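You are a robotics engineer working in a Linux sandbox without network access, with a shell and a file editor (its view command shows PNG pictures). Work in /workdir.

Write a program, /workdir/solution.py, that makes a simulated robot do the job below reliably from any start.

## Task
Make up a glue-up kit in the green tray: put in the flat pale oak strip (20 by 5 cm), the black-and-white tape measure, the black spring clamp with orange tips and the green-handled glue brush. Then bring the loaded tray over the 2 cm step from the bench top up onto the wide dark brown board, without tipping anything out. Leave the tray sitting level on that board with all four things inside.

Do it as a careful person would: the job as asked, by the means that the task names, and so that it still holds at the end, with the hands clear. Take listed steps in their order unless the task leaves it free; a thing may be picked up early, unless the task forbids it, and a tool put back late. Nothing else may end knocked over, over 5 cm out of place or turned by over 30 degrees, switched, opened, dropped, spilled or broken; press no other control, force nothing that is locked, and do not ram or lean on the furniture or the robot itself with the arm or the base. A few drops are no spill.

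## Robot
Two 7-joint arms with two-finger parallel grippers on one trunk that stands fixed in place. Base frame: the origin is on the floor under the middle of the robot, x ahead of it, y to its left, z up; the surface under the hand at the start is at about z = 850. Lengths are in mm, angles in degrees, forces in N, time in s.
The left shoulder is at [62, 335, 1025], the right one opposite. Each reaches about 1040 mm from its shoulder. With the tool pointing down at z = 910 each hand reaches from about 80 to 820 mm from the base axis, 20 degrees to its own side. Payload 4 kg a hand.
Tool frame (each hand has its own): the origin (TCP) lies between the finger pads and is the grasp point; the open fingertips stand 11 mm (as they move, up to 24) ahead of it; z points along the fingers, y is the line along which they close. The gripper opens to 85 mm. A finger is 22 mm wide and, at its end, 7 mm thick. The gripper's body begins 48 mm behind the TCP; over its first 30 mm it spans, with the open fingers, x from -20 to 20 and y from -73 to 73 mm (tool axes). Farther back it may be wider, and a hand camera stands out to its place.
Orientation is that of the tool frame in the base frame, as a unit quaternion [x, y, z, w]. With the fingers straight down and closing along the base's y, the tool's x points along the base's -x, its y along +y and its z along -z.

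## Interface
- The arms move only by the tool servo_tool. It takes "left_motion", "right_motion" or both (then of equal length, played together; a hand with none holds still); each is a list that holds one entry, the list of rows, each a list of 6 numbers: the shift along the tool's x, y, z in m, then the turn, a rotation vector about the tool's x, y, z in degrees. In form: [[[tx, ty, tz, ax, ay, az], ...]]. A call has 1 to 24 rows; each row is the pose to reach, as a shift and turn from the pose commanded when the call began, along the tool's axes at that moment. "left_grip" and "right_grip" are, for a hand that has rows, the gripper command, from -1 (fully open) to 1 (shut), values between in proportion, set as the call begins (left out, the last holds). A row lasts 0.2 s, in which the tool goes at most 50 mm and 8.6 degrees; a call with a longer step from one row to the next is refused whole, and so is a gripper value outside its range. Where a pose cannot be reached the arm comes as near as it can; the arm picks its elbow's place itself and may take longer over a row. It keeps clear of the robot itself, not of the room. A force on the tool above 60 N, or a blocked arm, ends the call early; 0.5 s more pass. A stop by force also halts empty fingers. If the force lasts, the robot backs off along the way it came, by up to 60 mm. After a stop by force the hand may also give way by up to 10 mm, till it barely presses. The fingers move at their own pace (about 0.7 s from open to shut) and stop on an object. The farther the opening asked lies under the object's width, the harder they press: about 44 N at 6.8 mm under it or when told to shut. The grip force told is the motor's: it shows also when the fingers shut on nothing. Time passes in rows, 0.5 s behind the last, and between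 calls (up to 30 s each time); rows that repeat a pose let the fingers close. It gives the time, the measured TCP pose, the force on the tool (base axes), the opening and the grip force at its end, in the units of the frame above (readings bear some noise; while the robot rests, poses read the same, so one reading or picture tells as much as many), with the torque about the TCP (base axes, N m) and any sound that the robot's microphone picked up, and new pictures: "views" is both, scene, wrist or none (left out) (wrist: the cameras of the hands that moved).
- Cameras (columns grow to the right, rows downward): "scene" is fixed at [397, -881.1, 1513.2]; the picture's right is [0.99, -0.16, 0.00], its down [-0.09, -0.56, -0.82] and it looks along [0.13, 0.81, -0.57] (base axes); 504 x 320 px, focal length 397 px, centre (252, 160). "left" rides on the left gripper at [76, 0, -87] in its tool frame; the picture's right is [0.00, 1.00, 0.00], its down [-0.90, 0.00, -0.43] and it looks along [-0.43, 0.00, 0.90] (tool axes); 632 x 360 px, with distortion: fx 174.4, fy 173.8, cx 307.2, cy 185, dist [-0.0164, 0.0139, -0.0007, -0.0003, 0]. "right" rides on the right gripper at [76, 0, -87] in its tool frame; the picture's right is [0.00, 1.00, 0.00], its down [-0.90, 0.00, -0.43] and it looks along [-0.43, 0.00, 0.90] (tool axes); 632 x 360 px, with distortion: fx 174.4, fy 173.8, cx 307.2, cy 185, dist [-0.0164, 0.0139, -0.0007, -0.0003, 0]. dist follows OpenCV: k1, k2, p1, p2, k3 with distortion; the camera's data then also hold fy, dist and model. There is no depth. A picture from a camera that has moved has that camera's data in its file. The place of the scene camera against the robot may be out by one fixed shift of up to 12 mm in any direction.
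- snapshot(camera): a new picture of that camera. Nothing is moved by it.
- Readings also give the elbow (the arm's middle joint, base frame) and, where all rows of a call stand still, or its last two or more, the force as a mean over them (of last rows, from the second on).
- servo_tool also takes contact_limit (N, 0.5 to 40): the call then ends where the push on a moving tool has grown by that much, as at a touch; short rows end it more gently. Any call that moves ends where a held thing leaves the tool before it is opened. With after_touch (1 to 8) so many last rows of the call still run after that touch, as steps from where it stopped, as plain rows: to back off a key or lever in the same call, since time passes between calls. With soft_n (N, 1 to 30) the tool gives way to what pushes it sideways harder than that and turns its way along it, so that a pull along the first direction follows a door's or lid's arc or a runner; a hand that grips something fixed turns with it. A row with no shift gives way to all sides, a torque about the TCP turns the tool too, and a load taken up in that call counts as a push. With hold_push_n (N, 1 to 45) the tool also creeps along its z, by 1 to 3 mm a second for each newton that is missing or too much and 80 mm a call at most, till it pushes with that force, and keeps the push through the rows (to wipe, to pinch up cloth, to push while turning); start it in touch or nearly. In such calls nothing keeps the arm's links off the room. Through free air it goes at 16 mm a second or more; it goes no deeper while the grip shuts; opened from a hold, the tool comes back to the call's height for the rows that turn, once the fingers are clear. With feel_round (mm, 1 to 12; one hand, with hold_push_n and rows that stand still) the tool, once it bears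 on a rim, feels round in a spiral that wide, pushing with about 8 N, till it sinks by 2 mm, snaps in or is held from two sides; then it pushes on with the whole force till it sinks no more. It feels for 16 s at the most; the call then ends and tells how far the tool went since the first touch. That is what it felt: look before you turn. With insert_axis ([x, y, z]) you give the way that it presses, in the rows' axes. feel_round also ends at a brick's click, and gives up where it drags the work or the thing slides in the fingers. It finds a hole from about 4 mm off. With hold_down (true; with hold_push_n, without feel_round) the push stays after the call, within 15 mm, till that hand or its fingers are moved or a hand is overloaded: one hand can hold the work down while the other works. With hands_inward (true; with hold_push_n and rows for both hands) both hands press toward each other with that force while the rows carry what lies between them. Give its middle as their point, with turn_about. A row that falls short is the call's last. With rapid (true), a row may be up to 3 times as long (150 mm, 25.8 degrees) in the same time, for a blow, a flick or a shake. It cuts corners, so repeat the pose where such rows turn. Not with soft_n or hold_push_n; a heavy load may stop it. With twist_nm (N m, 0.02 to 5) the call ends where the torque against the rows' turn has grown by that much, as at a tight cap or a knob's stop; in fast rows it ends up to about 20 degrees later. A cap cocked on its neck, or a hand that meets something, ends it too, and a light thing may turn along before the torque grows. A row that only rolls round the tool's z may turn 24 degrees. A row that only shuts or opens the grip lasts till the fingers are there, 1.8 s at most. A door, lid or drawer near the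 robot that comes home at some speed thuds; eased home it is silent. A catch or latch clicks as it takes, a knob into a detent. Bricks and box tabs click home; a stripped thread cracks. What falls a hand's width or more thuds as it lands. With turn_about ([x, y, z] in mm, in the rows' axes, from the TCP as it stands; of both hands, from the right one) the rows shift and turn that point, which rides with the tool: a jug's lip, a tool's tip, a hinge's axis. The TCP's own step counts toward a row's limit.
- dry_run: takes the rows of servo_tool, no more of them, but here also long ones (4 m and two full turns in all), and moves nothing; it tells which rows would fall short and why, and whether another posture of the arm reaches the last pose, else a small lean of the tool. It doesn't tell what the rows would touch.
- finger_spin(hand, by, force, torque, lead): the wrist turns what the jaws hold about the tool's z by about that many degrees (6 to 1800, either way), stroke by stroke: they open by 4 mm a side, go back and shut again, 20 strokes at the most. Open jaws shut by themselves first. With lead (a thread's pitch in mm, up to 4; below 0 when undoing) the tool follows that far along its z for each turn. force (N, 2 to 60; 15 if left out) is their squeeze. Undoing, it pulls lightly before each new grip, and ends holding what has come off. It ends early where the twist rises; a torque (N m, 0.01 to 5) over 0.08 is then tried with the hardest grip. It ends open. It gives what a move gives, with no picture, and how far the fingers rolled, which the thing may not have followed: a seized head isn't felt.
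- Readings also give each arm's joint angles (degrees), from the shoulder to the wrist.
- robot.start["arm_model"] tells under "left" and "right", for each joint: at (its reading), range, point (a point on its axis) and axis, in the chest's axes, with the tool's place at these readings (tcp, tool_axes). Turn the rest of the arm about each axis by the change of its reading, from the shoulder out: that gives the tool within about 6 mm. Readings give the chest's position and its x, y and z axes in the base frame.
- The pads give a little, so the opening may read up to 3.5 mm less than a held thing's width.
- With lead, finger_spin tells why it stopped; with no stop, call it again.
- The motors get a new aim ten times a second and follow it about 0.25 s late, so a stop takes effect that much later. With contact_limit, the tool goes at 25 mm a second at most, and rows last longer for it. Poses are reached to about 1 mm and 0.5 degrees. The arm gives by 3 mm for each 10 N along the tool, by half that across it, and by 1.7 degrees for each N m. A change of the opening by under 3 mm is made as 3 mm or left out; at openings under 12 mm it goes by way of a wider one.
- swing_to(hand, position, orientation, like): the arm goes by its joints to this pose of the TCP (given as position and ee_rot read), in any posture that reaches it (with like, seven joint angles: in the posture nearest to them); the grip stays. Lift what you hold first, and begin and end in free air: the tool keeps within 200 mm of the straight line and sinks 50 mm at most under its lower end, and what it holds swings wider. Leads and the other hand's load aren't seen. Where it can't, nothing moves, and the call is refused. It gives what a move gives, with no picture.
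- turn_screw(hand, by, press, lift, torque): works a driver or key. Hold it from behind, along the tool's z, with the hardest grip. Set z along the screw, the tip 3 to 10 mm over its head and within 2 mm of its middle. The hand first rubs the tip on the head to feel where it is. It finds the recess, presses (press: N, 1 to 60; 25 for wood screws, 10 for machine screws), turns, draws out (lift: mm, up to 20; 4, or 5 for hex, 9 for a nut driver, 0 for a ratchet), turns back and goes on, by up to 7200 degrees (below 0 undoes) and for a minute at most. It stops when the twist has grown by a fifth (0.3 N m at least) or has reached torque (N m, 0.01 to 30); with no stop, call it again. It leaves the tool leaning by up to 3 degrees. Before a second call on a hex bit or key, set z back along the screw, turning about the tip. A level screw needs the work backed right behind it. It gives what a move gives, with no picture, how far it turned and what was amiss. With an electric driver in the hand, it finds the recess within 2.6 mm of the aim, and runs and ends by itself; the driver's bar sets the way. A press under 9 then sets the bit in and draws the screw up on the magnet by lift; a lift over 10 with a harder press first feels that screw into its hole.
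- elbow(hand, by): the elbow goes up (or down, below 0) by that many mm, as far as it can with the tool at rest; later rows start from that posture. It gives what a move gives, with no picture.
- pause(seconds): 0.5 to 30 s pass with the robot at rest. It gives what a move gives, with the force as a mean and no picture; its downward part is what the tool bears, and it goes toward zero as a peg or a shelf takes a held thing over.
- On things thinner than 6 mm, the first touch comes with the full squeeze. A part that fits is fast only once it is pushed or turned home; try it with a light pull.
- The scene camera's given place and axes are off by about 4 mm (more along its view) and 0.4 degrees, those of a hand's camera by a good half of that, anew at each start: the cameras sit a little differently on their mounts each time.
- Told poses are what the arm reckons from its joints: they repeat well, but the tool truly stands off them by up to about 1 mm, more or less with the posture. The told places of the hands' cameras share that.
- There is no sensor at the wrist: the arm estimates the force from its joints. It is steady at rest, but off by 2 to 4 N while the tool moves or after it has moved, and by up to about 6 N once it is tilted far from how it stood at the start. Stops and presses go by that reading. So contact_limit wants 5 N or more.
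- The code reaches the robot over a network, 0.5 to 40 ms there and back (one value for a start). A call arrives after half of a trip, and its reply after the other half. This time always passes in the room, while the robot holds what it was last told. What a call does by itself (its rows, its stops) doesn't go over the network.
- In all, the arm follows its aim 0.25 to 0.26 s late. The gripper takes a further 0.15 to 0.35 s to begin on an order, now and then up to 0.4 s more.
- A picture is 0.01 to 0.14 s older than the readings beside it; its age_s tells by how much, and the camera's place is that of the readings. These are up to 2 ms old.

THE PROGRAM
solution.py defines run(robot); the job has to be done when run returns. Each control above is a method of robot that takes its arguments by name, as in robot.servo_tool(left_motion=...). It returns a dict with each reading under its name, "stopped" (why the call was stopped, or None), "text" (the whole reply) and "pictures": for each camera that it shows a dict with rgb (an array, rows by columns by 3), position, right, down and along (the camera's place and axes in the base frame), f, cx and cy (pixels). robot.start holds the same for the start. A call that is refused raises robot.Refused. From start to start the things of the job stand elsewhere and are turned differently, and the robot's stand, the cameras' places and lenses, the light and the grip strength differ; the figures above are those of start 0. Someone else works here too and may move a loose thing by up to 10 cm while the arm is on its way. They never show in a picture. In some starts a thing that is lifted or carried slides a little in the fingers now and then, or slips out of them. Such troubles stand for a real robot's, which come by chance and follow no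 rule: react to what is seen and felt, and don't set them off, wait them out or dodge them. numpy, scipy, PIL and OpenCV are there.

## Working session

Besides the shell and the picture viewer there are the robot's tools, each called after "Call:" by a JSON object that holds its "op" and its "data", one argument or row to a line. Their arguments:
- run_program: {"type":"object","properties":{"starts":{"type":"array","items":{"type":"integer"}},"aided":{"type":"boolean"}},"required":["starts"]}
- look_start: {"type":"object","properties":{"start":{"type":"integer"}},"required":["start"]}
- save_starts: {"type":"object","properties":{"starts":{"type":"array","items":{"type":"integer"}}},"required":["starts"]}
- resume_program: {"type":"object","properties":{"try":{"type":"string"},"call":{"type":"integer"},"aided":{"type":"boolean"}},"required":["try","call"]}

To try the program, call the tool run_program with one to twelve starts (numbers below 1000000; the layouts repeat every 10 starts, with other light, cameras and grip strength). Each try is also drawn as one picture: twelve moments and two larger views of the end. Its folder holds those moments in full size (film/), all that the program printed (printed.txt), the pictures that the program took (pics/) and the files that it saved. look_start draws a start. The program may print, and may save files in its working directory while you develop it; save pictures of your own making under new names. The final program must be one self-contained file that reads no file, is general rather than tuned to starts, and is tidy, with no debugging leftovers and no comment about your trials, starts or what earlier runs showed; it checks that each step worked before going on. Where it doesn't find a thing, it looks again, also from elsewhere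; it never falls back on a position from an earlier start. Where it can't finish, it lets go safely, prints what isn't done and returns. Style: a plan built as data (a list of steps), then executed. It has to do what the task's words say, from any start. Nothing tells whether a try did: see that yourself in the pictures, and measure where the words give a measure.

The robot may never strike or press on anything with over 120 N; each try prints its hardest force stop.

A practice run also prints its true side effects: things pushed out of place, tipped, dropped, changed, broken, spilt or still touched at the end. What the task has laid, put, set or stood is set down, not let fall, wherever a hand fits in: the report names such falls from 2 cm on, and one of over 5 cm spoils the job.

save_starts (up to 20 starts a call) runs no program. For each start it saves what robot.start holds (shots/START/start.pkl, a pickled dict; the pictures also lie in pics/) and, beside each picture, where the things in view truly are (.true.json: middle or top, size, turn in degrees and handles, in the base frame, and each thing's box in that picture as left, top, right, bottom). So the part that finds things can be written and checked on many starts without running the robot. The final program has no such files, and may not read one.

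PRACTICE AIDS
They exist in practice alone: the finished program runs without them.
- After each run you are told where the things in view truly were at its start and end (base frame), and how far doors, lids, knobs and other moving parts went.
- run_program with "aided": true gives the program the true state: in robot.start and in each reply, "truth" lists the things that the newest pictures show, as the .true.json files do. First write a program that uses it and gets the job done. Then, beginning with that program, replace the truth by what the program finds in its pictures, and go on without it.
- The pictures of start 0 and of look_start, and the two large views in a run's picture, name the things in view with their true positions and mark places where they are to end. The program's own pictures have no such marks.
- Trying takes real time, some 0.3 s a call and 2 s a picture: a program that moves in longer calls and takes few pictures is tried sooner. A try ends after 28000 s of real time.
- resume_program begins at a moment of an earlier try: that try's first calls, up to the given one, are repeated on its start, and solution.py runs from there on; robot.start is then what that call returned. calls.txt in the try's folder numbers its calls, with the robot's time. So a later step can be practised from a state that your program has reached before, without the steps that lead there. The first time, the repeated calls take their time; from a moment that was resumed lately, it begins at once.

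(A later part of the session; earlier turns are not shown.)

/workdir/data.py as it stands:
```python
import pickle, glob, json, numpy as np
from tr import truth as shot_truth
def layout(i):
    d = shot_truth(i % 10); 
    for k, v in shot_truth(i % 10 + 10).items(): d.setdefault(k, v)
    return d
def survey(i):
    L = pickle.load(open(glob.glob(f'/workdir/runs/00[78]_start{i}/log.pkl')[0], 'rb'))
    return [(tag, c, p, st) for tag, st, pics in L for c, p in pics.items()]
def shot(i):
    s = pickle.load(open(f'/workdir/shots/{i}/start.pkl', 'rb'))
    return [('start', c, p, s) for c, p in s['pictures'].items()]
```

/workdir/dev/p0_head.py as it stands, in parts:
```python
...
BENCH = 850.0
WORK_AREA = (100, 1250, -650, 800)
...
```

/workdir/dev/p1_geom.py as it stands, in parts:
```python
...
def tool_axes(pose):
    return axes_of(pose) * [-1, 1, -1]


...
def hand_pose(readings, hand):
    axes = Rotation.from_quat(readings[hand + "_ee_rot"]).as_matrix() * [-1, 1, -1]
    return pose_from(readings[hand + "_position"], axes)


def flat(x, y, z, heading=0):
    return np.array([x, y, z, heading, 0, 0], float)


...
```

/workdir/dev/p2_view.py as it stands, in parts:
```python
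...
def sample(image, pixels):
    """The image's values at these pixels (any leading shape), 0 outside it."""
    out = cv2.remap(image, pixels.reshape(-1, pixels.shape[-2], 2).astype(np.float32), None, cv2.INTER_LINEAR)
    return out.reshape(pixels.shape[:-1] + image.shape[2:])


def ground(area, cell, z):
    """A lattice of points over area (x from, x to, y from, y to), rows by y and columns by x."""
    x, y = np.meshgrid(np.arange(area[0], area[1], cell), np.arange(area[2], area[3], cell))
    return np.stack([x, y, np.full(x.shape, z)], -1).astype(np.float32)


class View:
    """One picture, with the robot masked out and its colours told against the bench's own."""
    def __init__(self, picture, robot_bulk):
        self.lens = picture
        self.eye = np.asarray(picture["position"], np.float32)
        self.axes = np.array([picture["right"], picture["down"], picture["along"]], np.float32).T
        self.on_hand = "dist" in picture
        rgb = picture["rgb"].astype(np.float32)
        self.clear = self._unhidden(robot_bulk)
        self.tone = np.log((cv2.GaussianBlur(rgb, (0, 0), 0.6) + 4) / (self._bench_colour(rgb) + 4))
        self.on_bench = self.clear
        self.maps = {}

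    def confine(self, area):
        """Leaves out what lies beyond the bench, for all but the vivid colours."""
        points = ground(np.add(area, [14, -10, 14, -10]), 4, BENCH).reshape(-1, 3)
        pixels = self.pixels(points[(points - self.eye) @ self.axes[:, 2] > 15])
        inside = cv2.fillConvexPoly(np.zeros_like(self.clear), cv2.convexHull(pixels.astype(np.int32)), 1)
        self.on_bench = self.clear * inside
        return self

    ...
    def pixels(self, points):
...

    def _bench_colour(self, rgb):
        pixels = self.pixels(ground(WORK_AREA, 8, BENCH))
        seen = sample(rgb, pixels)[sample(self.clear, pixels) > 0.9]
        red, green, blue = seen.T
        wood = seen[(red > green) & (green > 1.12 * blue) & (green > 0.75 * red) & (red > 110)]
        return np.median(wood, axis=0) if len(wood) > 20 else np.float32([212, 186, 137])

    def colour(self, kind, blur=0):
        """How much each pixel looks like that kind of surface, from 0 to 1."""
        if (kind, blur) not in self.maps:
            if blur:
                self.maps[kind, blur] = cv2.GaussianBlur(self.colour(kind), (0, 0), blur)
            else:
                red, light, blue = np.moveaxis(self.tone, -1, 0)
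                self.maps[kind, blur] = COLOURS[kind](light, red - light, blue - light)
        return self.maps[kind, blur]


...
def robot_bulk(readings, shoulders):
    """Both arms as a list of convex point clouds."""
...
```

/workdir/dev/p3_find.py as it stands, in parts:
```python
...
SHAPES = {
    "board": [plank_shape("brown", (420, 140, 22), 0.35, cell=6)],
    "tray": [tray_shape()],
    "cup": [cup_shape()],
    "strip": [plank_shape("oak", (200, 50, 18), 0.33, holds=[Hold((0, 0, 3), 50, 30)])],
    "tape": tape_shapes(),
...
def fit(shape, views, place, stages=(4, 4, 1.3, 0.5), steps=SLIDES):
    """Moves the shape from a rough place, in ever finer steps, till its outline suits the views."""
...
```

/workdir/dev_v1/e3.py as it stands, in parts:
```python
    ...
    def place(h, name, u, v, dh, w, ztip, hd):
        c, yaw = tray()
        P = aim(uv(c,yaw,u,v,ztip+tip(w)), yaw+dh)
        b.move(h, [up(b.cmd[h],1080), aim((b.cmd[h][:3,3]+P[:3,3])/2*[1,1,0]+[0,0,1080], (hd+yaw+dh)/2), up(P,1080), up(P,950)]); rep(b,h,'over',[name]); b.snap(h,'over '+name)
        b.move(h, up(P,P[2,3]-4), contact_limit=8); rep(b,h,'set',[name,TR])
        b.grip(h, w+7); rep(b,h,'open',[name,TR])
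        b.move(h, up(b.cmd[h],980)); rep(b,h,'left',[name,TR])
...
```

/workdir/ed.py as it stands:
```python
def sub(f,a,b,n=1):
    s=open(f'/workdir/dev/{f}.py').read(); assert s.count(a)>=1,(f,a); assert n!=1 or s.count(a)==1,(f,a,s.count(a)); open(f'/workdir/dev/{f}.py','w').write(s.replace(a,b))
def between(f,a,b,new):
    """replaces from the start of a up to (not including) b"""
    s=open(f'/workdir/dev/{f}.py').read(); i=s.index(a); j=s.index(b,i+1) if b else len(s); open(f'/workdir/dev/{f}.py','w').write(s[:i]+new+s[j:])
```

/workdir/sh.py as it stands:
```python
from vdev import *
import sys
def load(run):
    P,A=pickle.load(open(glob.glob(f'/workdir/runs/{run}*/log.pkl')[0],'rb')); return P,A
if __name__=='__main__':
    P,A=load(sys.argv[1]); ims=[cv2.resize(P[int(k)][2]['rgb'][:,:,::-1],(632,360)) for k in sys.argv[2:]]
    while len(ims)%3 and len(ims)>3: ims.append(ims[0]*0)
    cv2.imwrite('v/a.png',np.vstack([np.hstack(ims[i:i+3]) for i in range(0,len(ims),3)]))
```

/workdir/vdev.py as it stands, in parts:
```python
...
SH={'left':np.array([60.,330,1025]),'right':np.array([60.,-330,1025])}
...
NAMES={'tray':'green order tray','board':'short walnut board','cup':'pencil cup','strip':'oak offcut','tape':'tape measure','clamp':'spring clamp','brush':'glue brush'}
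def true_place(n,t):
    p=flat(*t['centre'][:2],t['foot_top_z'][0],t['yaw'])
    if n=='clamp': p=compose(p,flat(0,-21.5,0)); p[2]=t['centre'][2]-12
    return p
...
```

View /workdir/v/a.png

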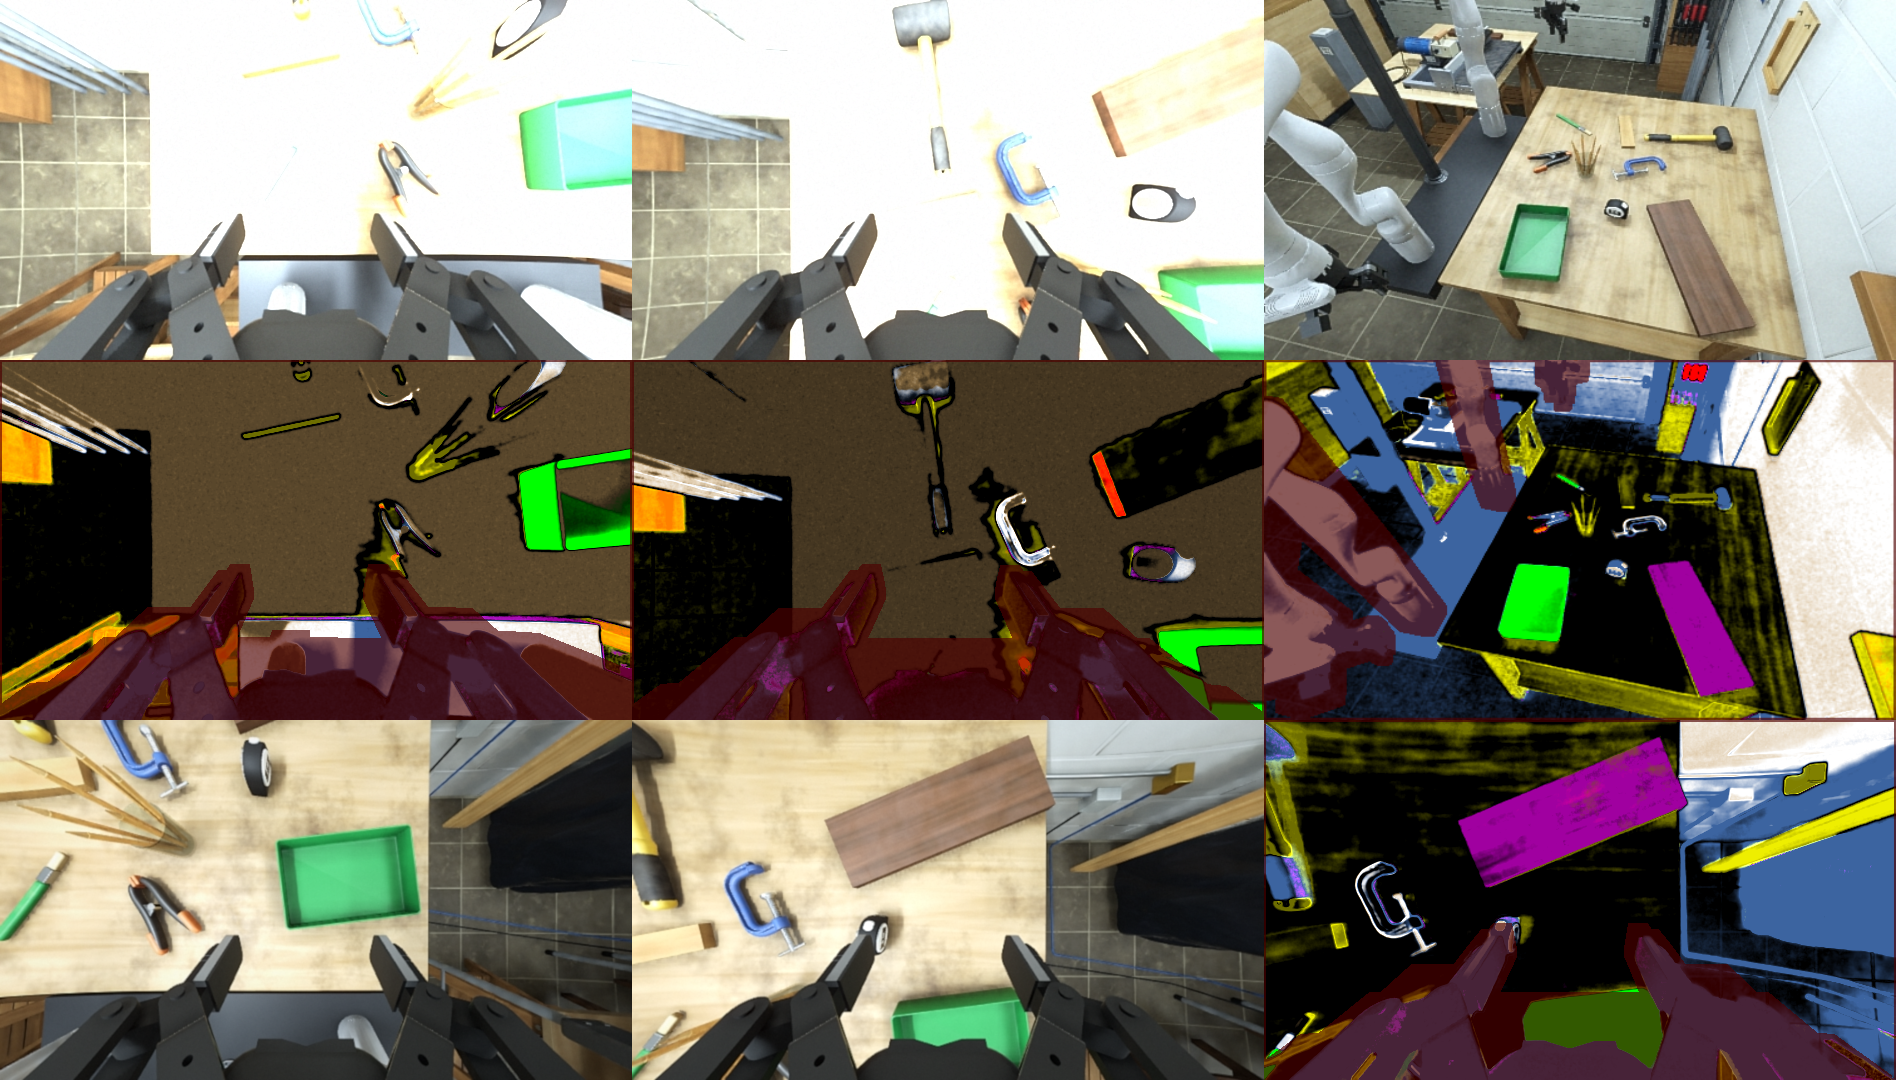

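```bash
cd /workdir; python3 - <<'E'
from sh import *
import glob
for run in sorted(glob.glob('runs/01[1367]*')):
    P,A=load(run[5:]); out={}
    for n,cam,pic,r,*_ in P:
        v=pic['rgb']; 
        if len(out.setdefault(cam,[]))<400:
            w=View.__new__(View); w.lens=pic; w.eye=np.float32(pic['position']); w.axes=np.array([pic['right'],pic['down'],pic['along']],np.float32).T; w.on_hand='dist' in pic
            px=w.pixels(ground((300,1050,-400,550),12,850)); ok=(px[...,0]>2)&(px[...,0]<v.shape[1]-3)&(px[...,1]>2)&(px[...,1]<(200 if w.on_hand else 317))
            s=v[px[ok][:,1].astype(int),px[ok][:,0].astype(int)]
            if len(s): out[cam].append(np.percentile(s[:,0],70))
    print(run[5:],{c:(int(min(x)),int(np.median(x)),int(max(x))) for c,x in out.items()})
E
ls runs/017_start67/pics | head; ls shots
```

```text
011_start40 {'left': (206, 227, 253), 'right': (227, 247, 255), 'scene': (181, 200, 231)}
011_start43 {'left': (209, 228, 254), 'right': (217, 239, 255), 'scene': (208, 218, 225)}
013_start50 {'left': (149, 201, 244), 'right': (187, 225, 250), 'scene': (203, 208, 212)}
013_start51 {'left': (192, 209, 252), 'right': (136, 184, 220), 'scene': (190, 194, 196)}
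013_start52 {'left': (201, 208, 227), 'right': (171, 200, 229), 'scene': (178, 184, 190)}
013_start53 {'left': (190, 215, 243), 'right': (206, 221, 240), 'scene': (199, 203, 206)}
013_start54 {'left': (173, 195, 221), 'right': (162, 219, 243), 'scene': (213, 218, 221)}
013_start55 {'left': (200, 220, 243), 'right': (212, 223, 236), 'scene': (231, 236, 239)}
013_start56 {'left': (197, 210, 238), 'right': (213, 236, 255), 'scene': (210, 213, 217)}
013_start57 {'left': (242, 255, 255), 'right': (201, 213, 243), 'scene': (208, 215, 218)}
013_start58 {'left': (162, 189, 212), 'right': (171, 215, 246), 'scene': (200, 208, 212)}
013_start59 {'left': (166, 202, 237), 'right': (115, 210, 232), 'scene': (179, 185, 187)}
016_start60 {'left': (185, 210, 235), 'right': (164, 199, 215), 'scene': (221, 223, 227)}
016_start61 {'left': (167, 197, 242), 'right': (182, 232, 254), 'scene': (227, 230, 237)}
016_start62 {'left': (239, 249, 255), 'right': (181, 215, 232), 'scene': (235, 240, 248)}
016_start63 {'left': (190, 213, 242), 'right': (200, 215, 247), 'scene': (213, 216, 223)}
016_start68 {'left': (194, 212, 236), 'right': (96, 211, 230), 'scene': (207, 217, 220)}
017_start64 {'left': (121, 208, 234), 'right': (121, 223, 254), 'scene': (201, 203, 206)}
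017_start65 {'left': (186, 204, 227), 'right': (190, 210, 235), 'scene': (214, 220, 224)}
017_start66 {'left': (178, 215, 243), 'right': (146, 193, 221), 'scene': (197, 201, 207)}
017_start67 {'left': (255, 255, 255), 'right': (218, 239, 254), 'scene': (218, 219, 220)}
000_left.json
000_left.png
000_right.json
000_right.png
000_scene.json
000_scene.png
003_left.json
003_left.png
005_left.json
005_left.png
0
1
10
11
12
13
14
15
16
17
18
19
2
3
4
5
6
7
8
9
```

Call:
{"op": "save_starts", "data": {
  "starts": [67,100,101,102,103,104,105,106,107,108,109,110,111,112,113,114,115,116,117,118]
}}

```text
shots/67: start.pkl, pics/000_scene.true.json, pics/000_right.true.json, pics/000_left.true.json
shots/100: start.pkl, pics/000_scene.true.json, pics/000_right.true.json, pics/000_left.true.json
shots/101: start.pkl, pics/000_scene.true.json, pics/000_right.true.json, pics/000_left.true.json
shots/102: start.pkl, pics/000_scene.true.json, pics/000_right.true.json, pics/000_left.true.json
shots/103: start.pkl, pics/000_scene.true.json, pics/000_right.true.json, pics/000_left.true.json
shots/104: start.pkl, pics/000_scene.true.json, pics/000_right.true.json, pics/000_left.true.json
shots/105: start.pkl, pics/000_scene.true.json, pics/000_right.true.json, pics/000_left.true.json
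shots/106: start.pkl, pics/000_scene.true.json, pics/000_right.true.json, pics/000_left.true.json
shots/107: start.pkl, pics/000_scene.true.json, pics/000_right.true.json, pics/000_left.true.json
shots/108: start.pkl, pics/000_scene.true.json, pics/000_right.true.json, pics/000_left.true.json
shots/109: start.pkl, pics/000_scene.true.json, pics/000_right.true.json, pics/000_left.true.json
shots/110: start.pkl, pics/000_scene.true.json, pics/000_right.true.json, pics/000_left.true.json
shots/111: start.pkl, pics/000_scene.true.json, pics/000_right.true.json, pics/000_left.true.json
shots/112: start.pkl, pics/000_scene.true.json, pics/000_right.true.json, pics/000_left.true.json
shots/113: start.pkl, pics/000_scene.true.json, pics/000_right.true.json, pics/000_left.true.json
shots/114: start.pkl, pics/000_scene.true.json, pics/000_right.true.json, pics/000_left.true.json
shots/115: start.pkl, pics/000_scene.true.json, pics/000_right.true.json, pics/000_left.true.json
shots/116: start.pkl, pics/000_scene.true.json, pics/000_right.true.json, pics/000_left.true.json
shots/117: start.pkl, pics/000_scene.true.json, pics/000_right.true.json, pics/000_left.true.json
shots/118: start.pkl, pics/000_scene.true.json, pics/000_right.true.json, pics/000_left.true.json
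```

```bash
cd /workdir; python3 - <<'E'
import cv2,numpy as np
S=[67,7,17,107,117]+list(range(100,107))+list(range(108,117))+[118]
ims=[]
for s in S:
    a=[cv2.resize(cv2.imread(f'shots/{s}/pics/000_{c}.png'),(211,120),interpolation=cv2.INTER_AREA) for c in('left','right')]
    im=np.hstack(a); cv2.putText(im,str(s),(3,14),0,.5,(0,0,255),1); ims.append(im)
while len(ims)%4: ims.append(ims[0]*0)
cv2.imwrite('v/a.png',np.vstack([np.hstack(ims[i:i+4]) for i in range(0,len(ims),4)]))
E
```

```text
(no output)
```

View /workdir/v/a.png

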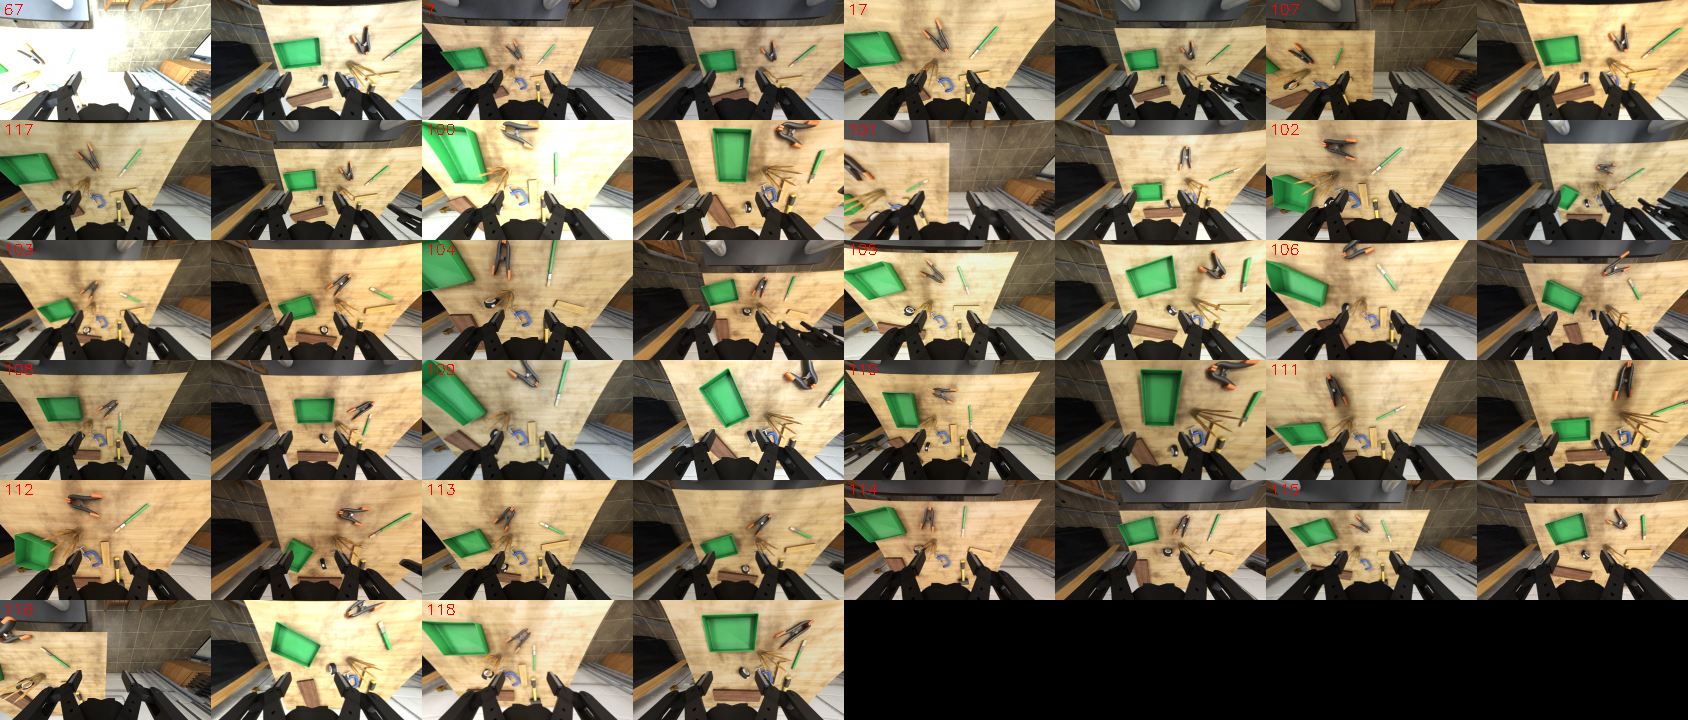

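Call:
{"op": "save_starts", "data": {
  "starts": [120,121,122,123,124,125,126,127,128,129,130,131,132,133,134,135,136,137,138,139]
}}

```text
shots/120: start.pkl, pics/000_scene.true.json, pics/000_right.true.json, pics/000_left.true.json
shots/121: start.pkl, pics/000_scene.true.json, pics/000_right.true.json, pics/000_left.true.json
shots/122: start.pkl, pics/000_scene.true.json, pics/000_right.true.json, pics/000_left.true.json
shots/123: start.pkl, pics/000_scene.true.json, pics/000_right.true.json, pics/000_left.true.json
shots/124: start.pkl, pics/000_scene.true.json, pics/000_right.true.json, pics/000_left.true.json
shots/125: start.pkl, pics/000_scene.true.json, pics/000_right.true.json, pics/000_left.true.json
shots/126: start.pkl, pics/000_scene.true.json, pics/000_right.true.json, pics/000_left.true.json
shots/127: start.pkl, pics/000_scene.true.json, pics/000_right.true.json, pics/000_left.true.json
shots/128: start.pkl, pics/000_scene.true.json, pics/000_right.true.json, pics/000_left.true.json
shots/129: start.pkl, pics/000_scene.true.json, pics/000_right.true.json, pics/000_left.true.json
shots/130: start.pkl, pics/000_scene.true.json, pics/000_right.true.json, pics/000_left.true.json
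shots/131: start.pkl, pics/000_scene.true.json, pics/000_right.true.json, pics/000_left.true.json
shots/132: start.pkl, pics/000_scene.true.json, pics/000_right.true.json, pics/000_left.true.json
shots/133: start.pkl, pics/000_scene.true.json, pics/000_right.true.json, pics/000_left.true.json
shots/134: start.pkl, pics/000_scene.true.json, pics/000_right.true.json, pics/000_left.true.json
shots/135: start.pkl, pics/000_scene.true.json, pics/000_right.true.json, pics/000_left.true.json
shots/136: start.pkl, pics/000_scene.true.json, pics/000_right.true.json, pics/000_left.true.json
shots/137: start.pkl, pics/000_scene.true.json, pics/000_right.true.json, pics/000_left.true.json
shots/138: start.pkl, pics/000_scene.true.json, pics/000_right.true.json, pics/000_left.true.json
shots/139: start.pkl, pics/000_scene.true.json, pics/000_right.true.json, pics/000_left.true.json
```

Call:
{"op": "save_starts", "data": {
  "starts": [140,141,142,143,144,145,146,147,148,149,150,151,152,153,154,155,156,157,158,159]
}}

```text
shots/140: start.pkl, pics/000_scene.true.json, pics/000_right.true.json, pics/000_left.true.json
shots/141: start.pkl, pics/000_scene.true.json, pics/000_right.true.json, pics/000_left.true.json
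shots/142: start.pkl, pics/000_scene.true.json, pics/000_right.true.json, pics/000_left.true.json
shots/143: start.pkl, pics/000_scene.true.json, pics/000_right.true.json, pics/000_left.true.json
shots/144: start.pkl, pics/000_scene.true.json, pics/000_right.true.json, pics/000_left.true.json
shots/145: start.pkl, pics/000_scene.true.json, pics/000_right.true.json, pics/000_left.true.json
shots/146: start.pkl, pics/000_scene.true.json, pics/000_right.true.json, pics/000_left.true.json
shots/147: start.pkl, pics/000_scene.true.json, pics/000_right.true.json, pics/000_left.true.json
shots/148: start.pkl, pics/000_scene.true.json, pics/000_right.true.json, pics/000_left.true.json
shots/149: start.pkl, pics/000_scene.true.json, pics/000_right.true.json, pics/000_left.true.json
shots/150: start.pkl, pics/000_scene.true.json, pics/000_right.true.json, pics/000_left.true.json
shots/151: start.pkl, pics/000_scene.true.json, pics/000_right.true.json, pics/000_left.true.json
shots/152: start.pkl, pics/000_scene.true.json, pics/000_right.true.json, pics/000_left.true.json
shots/153: start.pkl, pics/000_scene.true.json, pics/000_right.true.json, pics/000_left.true.json
shots/154: start.pkl, pics/000_scene.true.json, pics/000_right.true.json, pics/000_left.true.json
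shots/155: start.pkl, pics/000_scene.true.json, pics/000_right.true.json, pics/000_left.true.json
shots/156: start.pkl, pics/000_scene.true.json, pics/000_right.true.json, pics/000_left.true.json
shots/157: start.pkl, pics/000_scene.true.json, pics/000_right.true.json, pics/000_left.true.json
shots/158: start.pkl, pics/000_scene.true.json, pics/000_right.true.json, pics/000_left.true.json
shots/159: start.pkl, pics/000_scene.true.json, pics/000_right.true.json, pics/000_left.true.json
```

Call:
{"op": "save_starts", "data": {
  "starts": [160,161,162,163,164,165,166,167,168,169,170,171,172,173,174,175,176,177,178,179]
}}

```text
shots/160: start.pkl, pics/000_scene.true.json, pics/000_right.true.json, pics/000_left.true.json
shots/161: start.pkl, pics/000_scene.true.json, pics/000_right.true.json, pics/000_left.true.json
shots/162: start.pkl, pics/000_scene.true.json, pics/000_right.true.json, pics/000_left.true.json
shots/163: start.pkl, pics/000_scene.true.json, pics/000_right.true.json, pics/000_left.true.json
shots/164: start.pkl, pics/000_scene.true.json, pics/000_right.true.json, pics/000_left.true.json
shots/165: start.pkl, pics/000_scene.true.json, pics/000_right.true.json, pics/000_left.true.json
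shots/166: start.pkl, pics/000_scene.true.json, pics/000_right.true.json, pics/000_left.true.json
shots/167: start.pkl, pics/000_scene.true.json, pics/000_right.true.json, pics/000_left.true.json
shots/168: start.pkl, pics/000_scene.true.json, pics/000_right.true.json, pics/000_left.true.json
shots/169: start.pkl, pics/000_scene.true.json, pics/000_right.true.json, pics/000_left.true.json
shots/170: start.pkl, pics/000_scene.true.json, pics/000_right.true.json, pics/000_left.true.json
shots/171: start.pkl, pics/000_scene.true.json, pics/000_right.true.json, pics/000_left.true.json
shots/172: start.pkl, pics/000_scene.true.json, pics/000_right.true.json, pics/000_left.true.json
shots/173: start.pkl, pics/000_scene.true.json, pics/000_right.true.json, pics/000_left.true.json
shots/174: start.pkl, pics/000_scene.true.json, pics/000_right.true.json, pics/000_left.true.json
shots/175: start.pkl, pics/000_scene.true.json, pics/000_right.true.json, pics/000_left.true.json
shots/176: start.pkl, pics/000_scene.true.json, pics/000_right.true.json, pics/000_left.true.json
shots/177: start.pkl, pics/000_scene.true.json, pics/000_right.true.json, pics/000_left.true.json
shots/178: start.pkl, pics/000_scene.true.json, pics/000_right.true.json, pics/000_left.true.json
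shots/179: start.pkl, pics/000_scene.true.json, pics/000_right.true.json, pics/000_left.true.json
```

Call:
{"op": "save_starts", "data": {
  "starts": [180,181,182,183,184,185,186,187,188,189,190,191,192,193,194,195,196,197,198,199]
}}

```text
shots/180: start.pkl, pics/000_scene.true.json, pics/000_right.true.json, pics/000_left.true.json
shots/181: start.pkl, pics/000_scene.true.json, pics/000_right.true.json, pics/000_left.true.json
shots/182: start.pkl, pics/000_scene.true.json, pics/000_right.true.json, pics/000_left.true.json
shots/183: start.pkl, pics/000_scene.true.json, pics/000_right.true.json, pics/000_left.true.json
shots/184: start.pkl, pics/000_scene.true.json, pics/000_right.true.json, pics/000_left.true.json
shots/185: start.pkl, pics/000_scene.true.json, pics/000_right.true.json, pics/000_left.true.json
shots/186: start.pkl, pics/000_scene.true.json, pics/000_right.true.json, pics/000_left.true.json
shots/187: start.pkl, pics/000_scene.true.json, pics/000_right.true.json, pics/000_left.true.json
shots/188: start.pkl, pics/000_scene.true.json, pics/000_right.true.json, pics/000_left.true.json
shots/189: start.pkl, pics/000_scene.true.json, pics/000_right.true.json, pics/000_left.true.json
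shots/190: start.pkl, pics/000_scene.true.json, pics/000_right.true.json, pics/000_left.true.json
shots/191: start.pkl, pics/000_scene.true.json, pics/000_right.true.json, pics/000_left.true.json
shots/192: start.pkl, pics/000_scene.true.json, pics/000_right.true.json, pics/000_left.true.json
shots/193: start.pkl, pics/000_scene.true.json, pics/000_right.true.json, pics/000_left.true.json
shots/194: start.pkl, pics/000_scene.true.json, pics/000_right.true.json, pics/000_left.true.json
shots/195: start.pkl, pics/000_scene.true.json, pics/000_right.true.json, pics/000_left.true.json
shots/196: start.pkl, pics/000_scene.true.json, pics/000_right.true.json, pics/000_left.true.json
shots/197: start.pkl, pics/000_scene.true.json, pics/000_right.true.json, pics/000_left.true.json
shots/198: start.pkl, pics/000_scene.true.json, pics/000_right.true.json, pics/000_left.true.json
shots/199: start.pkl, pics/000_scene.true.json, pics/000_right.true.json, pics/000_left.true.json
```

```bash
cd /workdir; cat > t11.py <<'E'
from vdev import *
import glob
rows=[]
for d in glob.glob('shots/*'):
    st=pickle.load(open(d+'/start.pkl','rb')); bulk=robot_bulk(st,SH)
    for c,p in st['pictures'].items():
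        v=View(p,bulk); px=v.pixels(ground((260,1050,-400,550),8,850)); s=sample(p['rgb'].astype(np.float32),px)[sample(v.clear,px)>.9]
        m=np.percentile(s,60,axis=0); rows.append((m[1]+m[2],int(d[6:]),c,m.round().astype(int).tolist(),round(float((s[:,1]>251).mean()),2)))
rows.sort(); print(len(rows))
for r in rows[:8]+rows[-22:]: print(r[1:])
rows.sort(key=lambda r:r[3][2]/r[3][1]); print([r[1:4] for r in rows[:4]]); rows.sort(key=lambda r:r[3][0]/r[3][1]); print([r[1:4] for r in rows[:8]+rows[-4:]])
E
python3 t11.py
```

```text
360
(107, 'scene', [170, 135, 87], 0.0)
(113, 'scene', [152, 131, 94], 0.0)
(130, 'scene', [172, 139, 96], 0.0)
(123, 'right', [183, 147, 101], 0.0)
(107, 'left', [186, 152, 96], 0.0)
(14, 'scene', [175, 146, 106], 0.0)
(192, 'scene', [169, 143, 111], 0.0)
(140, 'scene', [193, 151, 105], 0.0)
(137, 'scene', [247, 222, 168], 0.02)
(141, 'scene', [243, 220, 171], 0.04)
(137, 'left', [253, 224, 167], 0.09)
(19, 'right', [254, 232, 160], 0.07)
(188, 'scene', [198, 216, 178], 0.0)
(8, 'right', [252, 226, 170], 0.08)
(159, 'left', [254, 229, 167], 0.11)
(137, 'right', [239, 224, 173], 0.04)
(163, 'right', [254, 233, 164], 0.11)
(114, 'scene', [254, 229, 169], 0.06)
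(105, 'scene', [253, 230, 176], 0.05)
(139, 'left', [241, 236, 170], 0.18)
(179, 'right', [252, 230, 181], 0.06)
(116, 'right', [254, 237, 175], 0.15)
(12, 'left', [254, 237, 180], 0.19)
(172, 'left', [255, 242, 176], 0.28)
(144, 'right', [254, 236, 187], 0.17)
(67, 'right', [253, 237, 193], 0.11)
(151, 'right', [254, 239, 193], 0.21)
(16, 'right', [253, 241, 197], 0.19)
(100, 'left', [254, 254, 206], 0.59)
(67, 'left', [255, 255, 255], 0.93)
[(107, 'left', [186, 152, 96]), (107, 'scene', [170, 135, 87]), (103, 'right', [229, 186, 123]), (156, 'left', [222, 176, 117])]
[(188, 'scene', [198, 216, 178]), (100, 'left', [254, 254, 206]), (67, 'left', [255, 255, 255]), (139, 'left', [241, 236, 170]), (5, 'right', [200, 194, 152]), (197, 'left', [218, 209, 153]), (67, 'scene', [212, 202, 162]), (16, 'right', [253, 241, 197]), (123, 'right', [183, 147, 101]), (107, 'scene', [170, 135, 87]), (156, 'left', [222, 176, 117]), (140, 'scene', [193, 151, 105])]
```

```bash
cd /workdir; python3 - <<'E'
from ed import *
between('p2_view','    def _bench_colour','    def colour(','''    def _bench_colour(self, rgb):
        """The usual colour of the light wood in the picture, and the share of it that is not washed out."""
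        pixels = self.pixels(ground(WORK_AREA, 8, BENCH))
        seen = sample(rgb, pixels)[sample(self.clear, pixels) > 0.9]
        red, green, blue = seen.T
        wood = seen[(red > 0.85 * green) & (green > 0.75 * red) & ((green > 1.12 * blue) | (green > 250))]
        if len(wood) < 20:
            return np.full(3, 200, np.float32), 0
        wood = wood[wood[:, 1] > 0.6 * np.percentile(wood[:, 1], 90)]
        return np.median(wood, axis=0), np.mean(wood[:, 1] < 251)

''')
sub('p2_view','''        self.tone = np.log((cv2.GaussianBlur(rgb, (0, 0), 0.6) + 4) / (self._bench_colour(rgb) + 4))
''','''        wood, self.exposed = self._bench_colour(rgb)
        self.tone = np.log((cv2.GaussianBlur(rgb, (0, 0), 0.6) + 4) / (wood + 4))
''')
E
cat > t12.py <<'E'
from sh import *
import sys
# single-view sightings from brightened hand pictures
res=collections.defaultdict(list)
for run in sys.argv[1:]:
    P,A=load(run)
    for k,(n,cam,pic,r,T,things,held,off) in enumerate(P):
        if cam=='scene' or held or k%3: continue
        p=dict(pic); p['position']=pic['position']+tool_axes(hand_pose(r,cam))@off.get(cam,np.zeros(3))
        v0=View(p,robot_bulk(r,SH)).confine(A); g0=v0._bench_colour(p['rgb'].astype(np.float32))[0][1]
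        todo=[]
        for name in ('tray','board','strip','tape','clamp','brush'):
            t=T.get(NAMES[name])
            if not t or t['tilt']>3: continue
            tp=true_place(name,t)
            if tp[2]>853 or math.dist(tp[:2],v0.eye[:2])>260: continue
            s=fit(SHAPES[name][0],[v0],tp+flat(3,-3,0,2))
            if s.seen>.6: todo.append((name,tp))
        for G in (200,240,255,275,300,340,400):
            q=dict(p); q['rgb']=np.clip(p['rgb']*(G/g0),0,255).astype(np.uint8); v=View(q,robot_bulk(r,SH)).confine(A)
            res['exp',G].append((v.exposed,0))
            for name,tp in todo:
                s=fit(SHAPES[name][0],[v],tp+flat(3,-3,0,2)); res[name,G].append((s.quality/s.shape.least,math.dist(s.place[:2],tp[:2])))
for name in ('exp','tray','board','strip','tape','clamp','brush'):
    print(name.ljust(6),len(res[name,200]),'  '.join(f"{G}: {np.percentile(np.array(res[name,G])[:,0],10):.2f}/{np.median(np.array(res[name,G])[:,0]):.2f} e{np.percentile(np.array(res[name,G])[:,1],90):.1f}" for G in (200,240,255,275,300,340,400) if res[name,G]))
E
time python3 t12.py 016_start60 016_start61 016_start63 016_start68 013_start55 013_start59
```

```text
exp    65 200: 0.99/1.00 e0.0  240: 0.61/0.67 e0.0  255: 0.42/0.46 e0.0  275: 0.23/0.28 e0.0  300: 0.13/0.19 e0.0  340: 0.07/0.15 e0.0  400: 0.06/0.14 e0.0
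tray   18 200: 2.14/2.30 e2.7  240: 2.13/2.37 e2.6  255: 2.03/2.36 e2.9  275: 2.02/2.36 e3.0  300: 1.97/2.32 e3.2  340: 1.86/2.21 e3.5  400: 1.60/1.97 e3.9
board  9 200: 1.76/1.85 e3.6  240: 1.77/1.85 e3.6  255: 1.77/1.85 e3.6  275: 1.77/1.84 e3.4  300: 0.11/0.61 e3.4  340: 0.00/0.00 e3.4  400: 0.00/0.00 e3.5
strip  6 200: 1.58/1.80 e2.1  240: 1.56/1.82 e2.1  255: 1.23/1.78 e3.5  275: 1.26/1.62 e4.9  300: 1.35/1.58 e4.5  340: 0.96/1.60 e3.4  400: 0.32/0.88 e5.1
tape   9 200: 1.55/1.77 e4.2  240: 1.17/1.58 e6.0  255: 0.95/1.44 e8.8  275: 0.69/1.32 e9.2  300: 0.18/0.52 e7.4  340: 0.00/0.00 e6.4  400: 0.00/0.00 e5.8
clamp  7 200: 1.39/2.46 e5.0  240: 1.34/1.54 e3.1  255: 1.09/1.28 e3.9  275: 0.81/0.94 e4.0  300: 0.60/0.71 e8.0  340: 0.42/0.55 e8.6  400: 0.26/0.38 e8.6
brush  11 200: 2.16/2.69 e2.7  240: 1.91/2.66 e2.9  255: 1.45/2.23 e3.8  275: 1.19/1.89 e4.2  300: 0.58/1.47 e3.6  340: 0.12/0.68 e5.7  400: 0.00/0.13 e7.0
real	0m13.718s
user	0m18.687s
sys	0m0.260s
```

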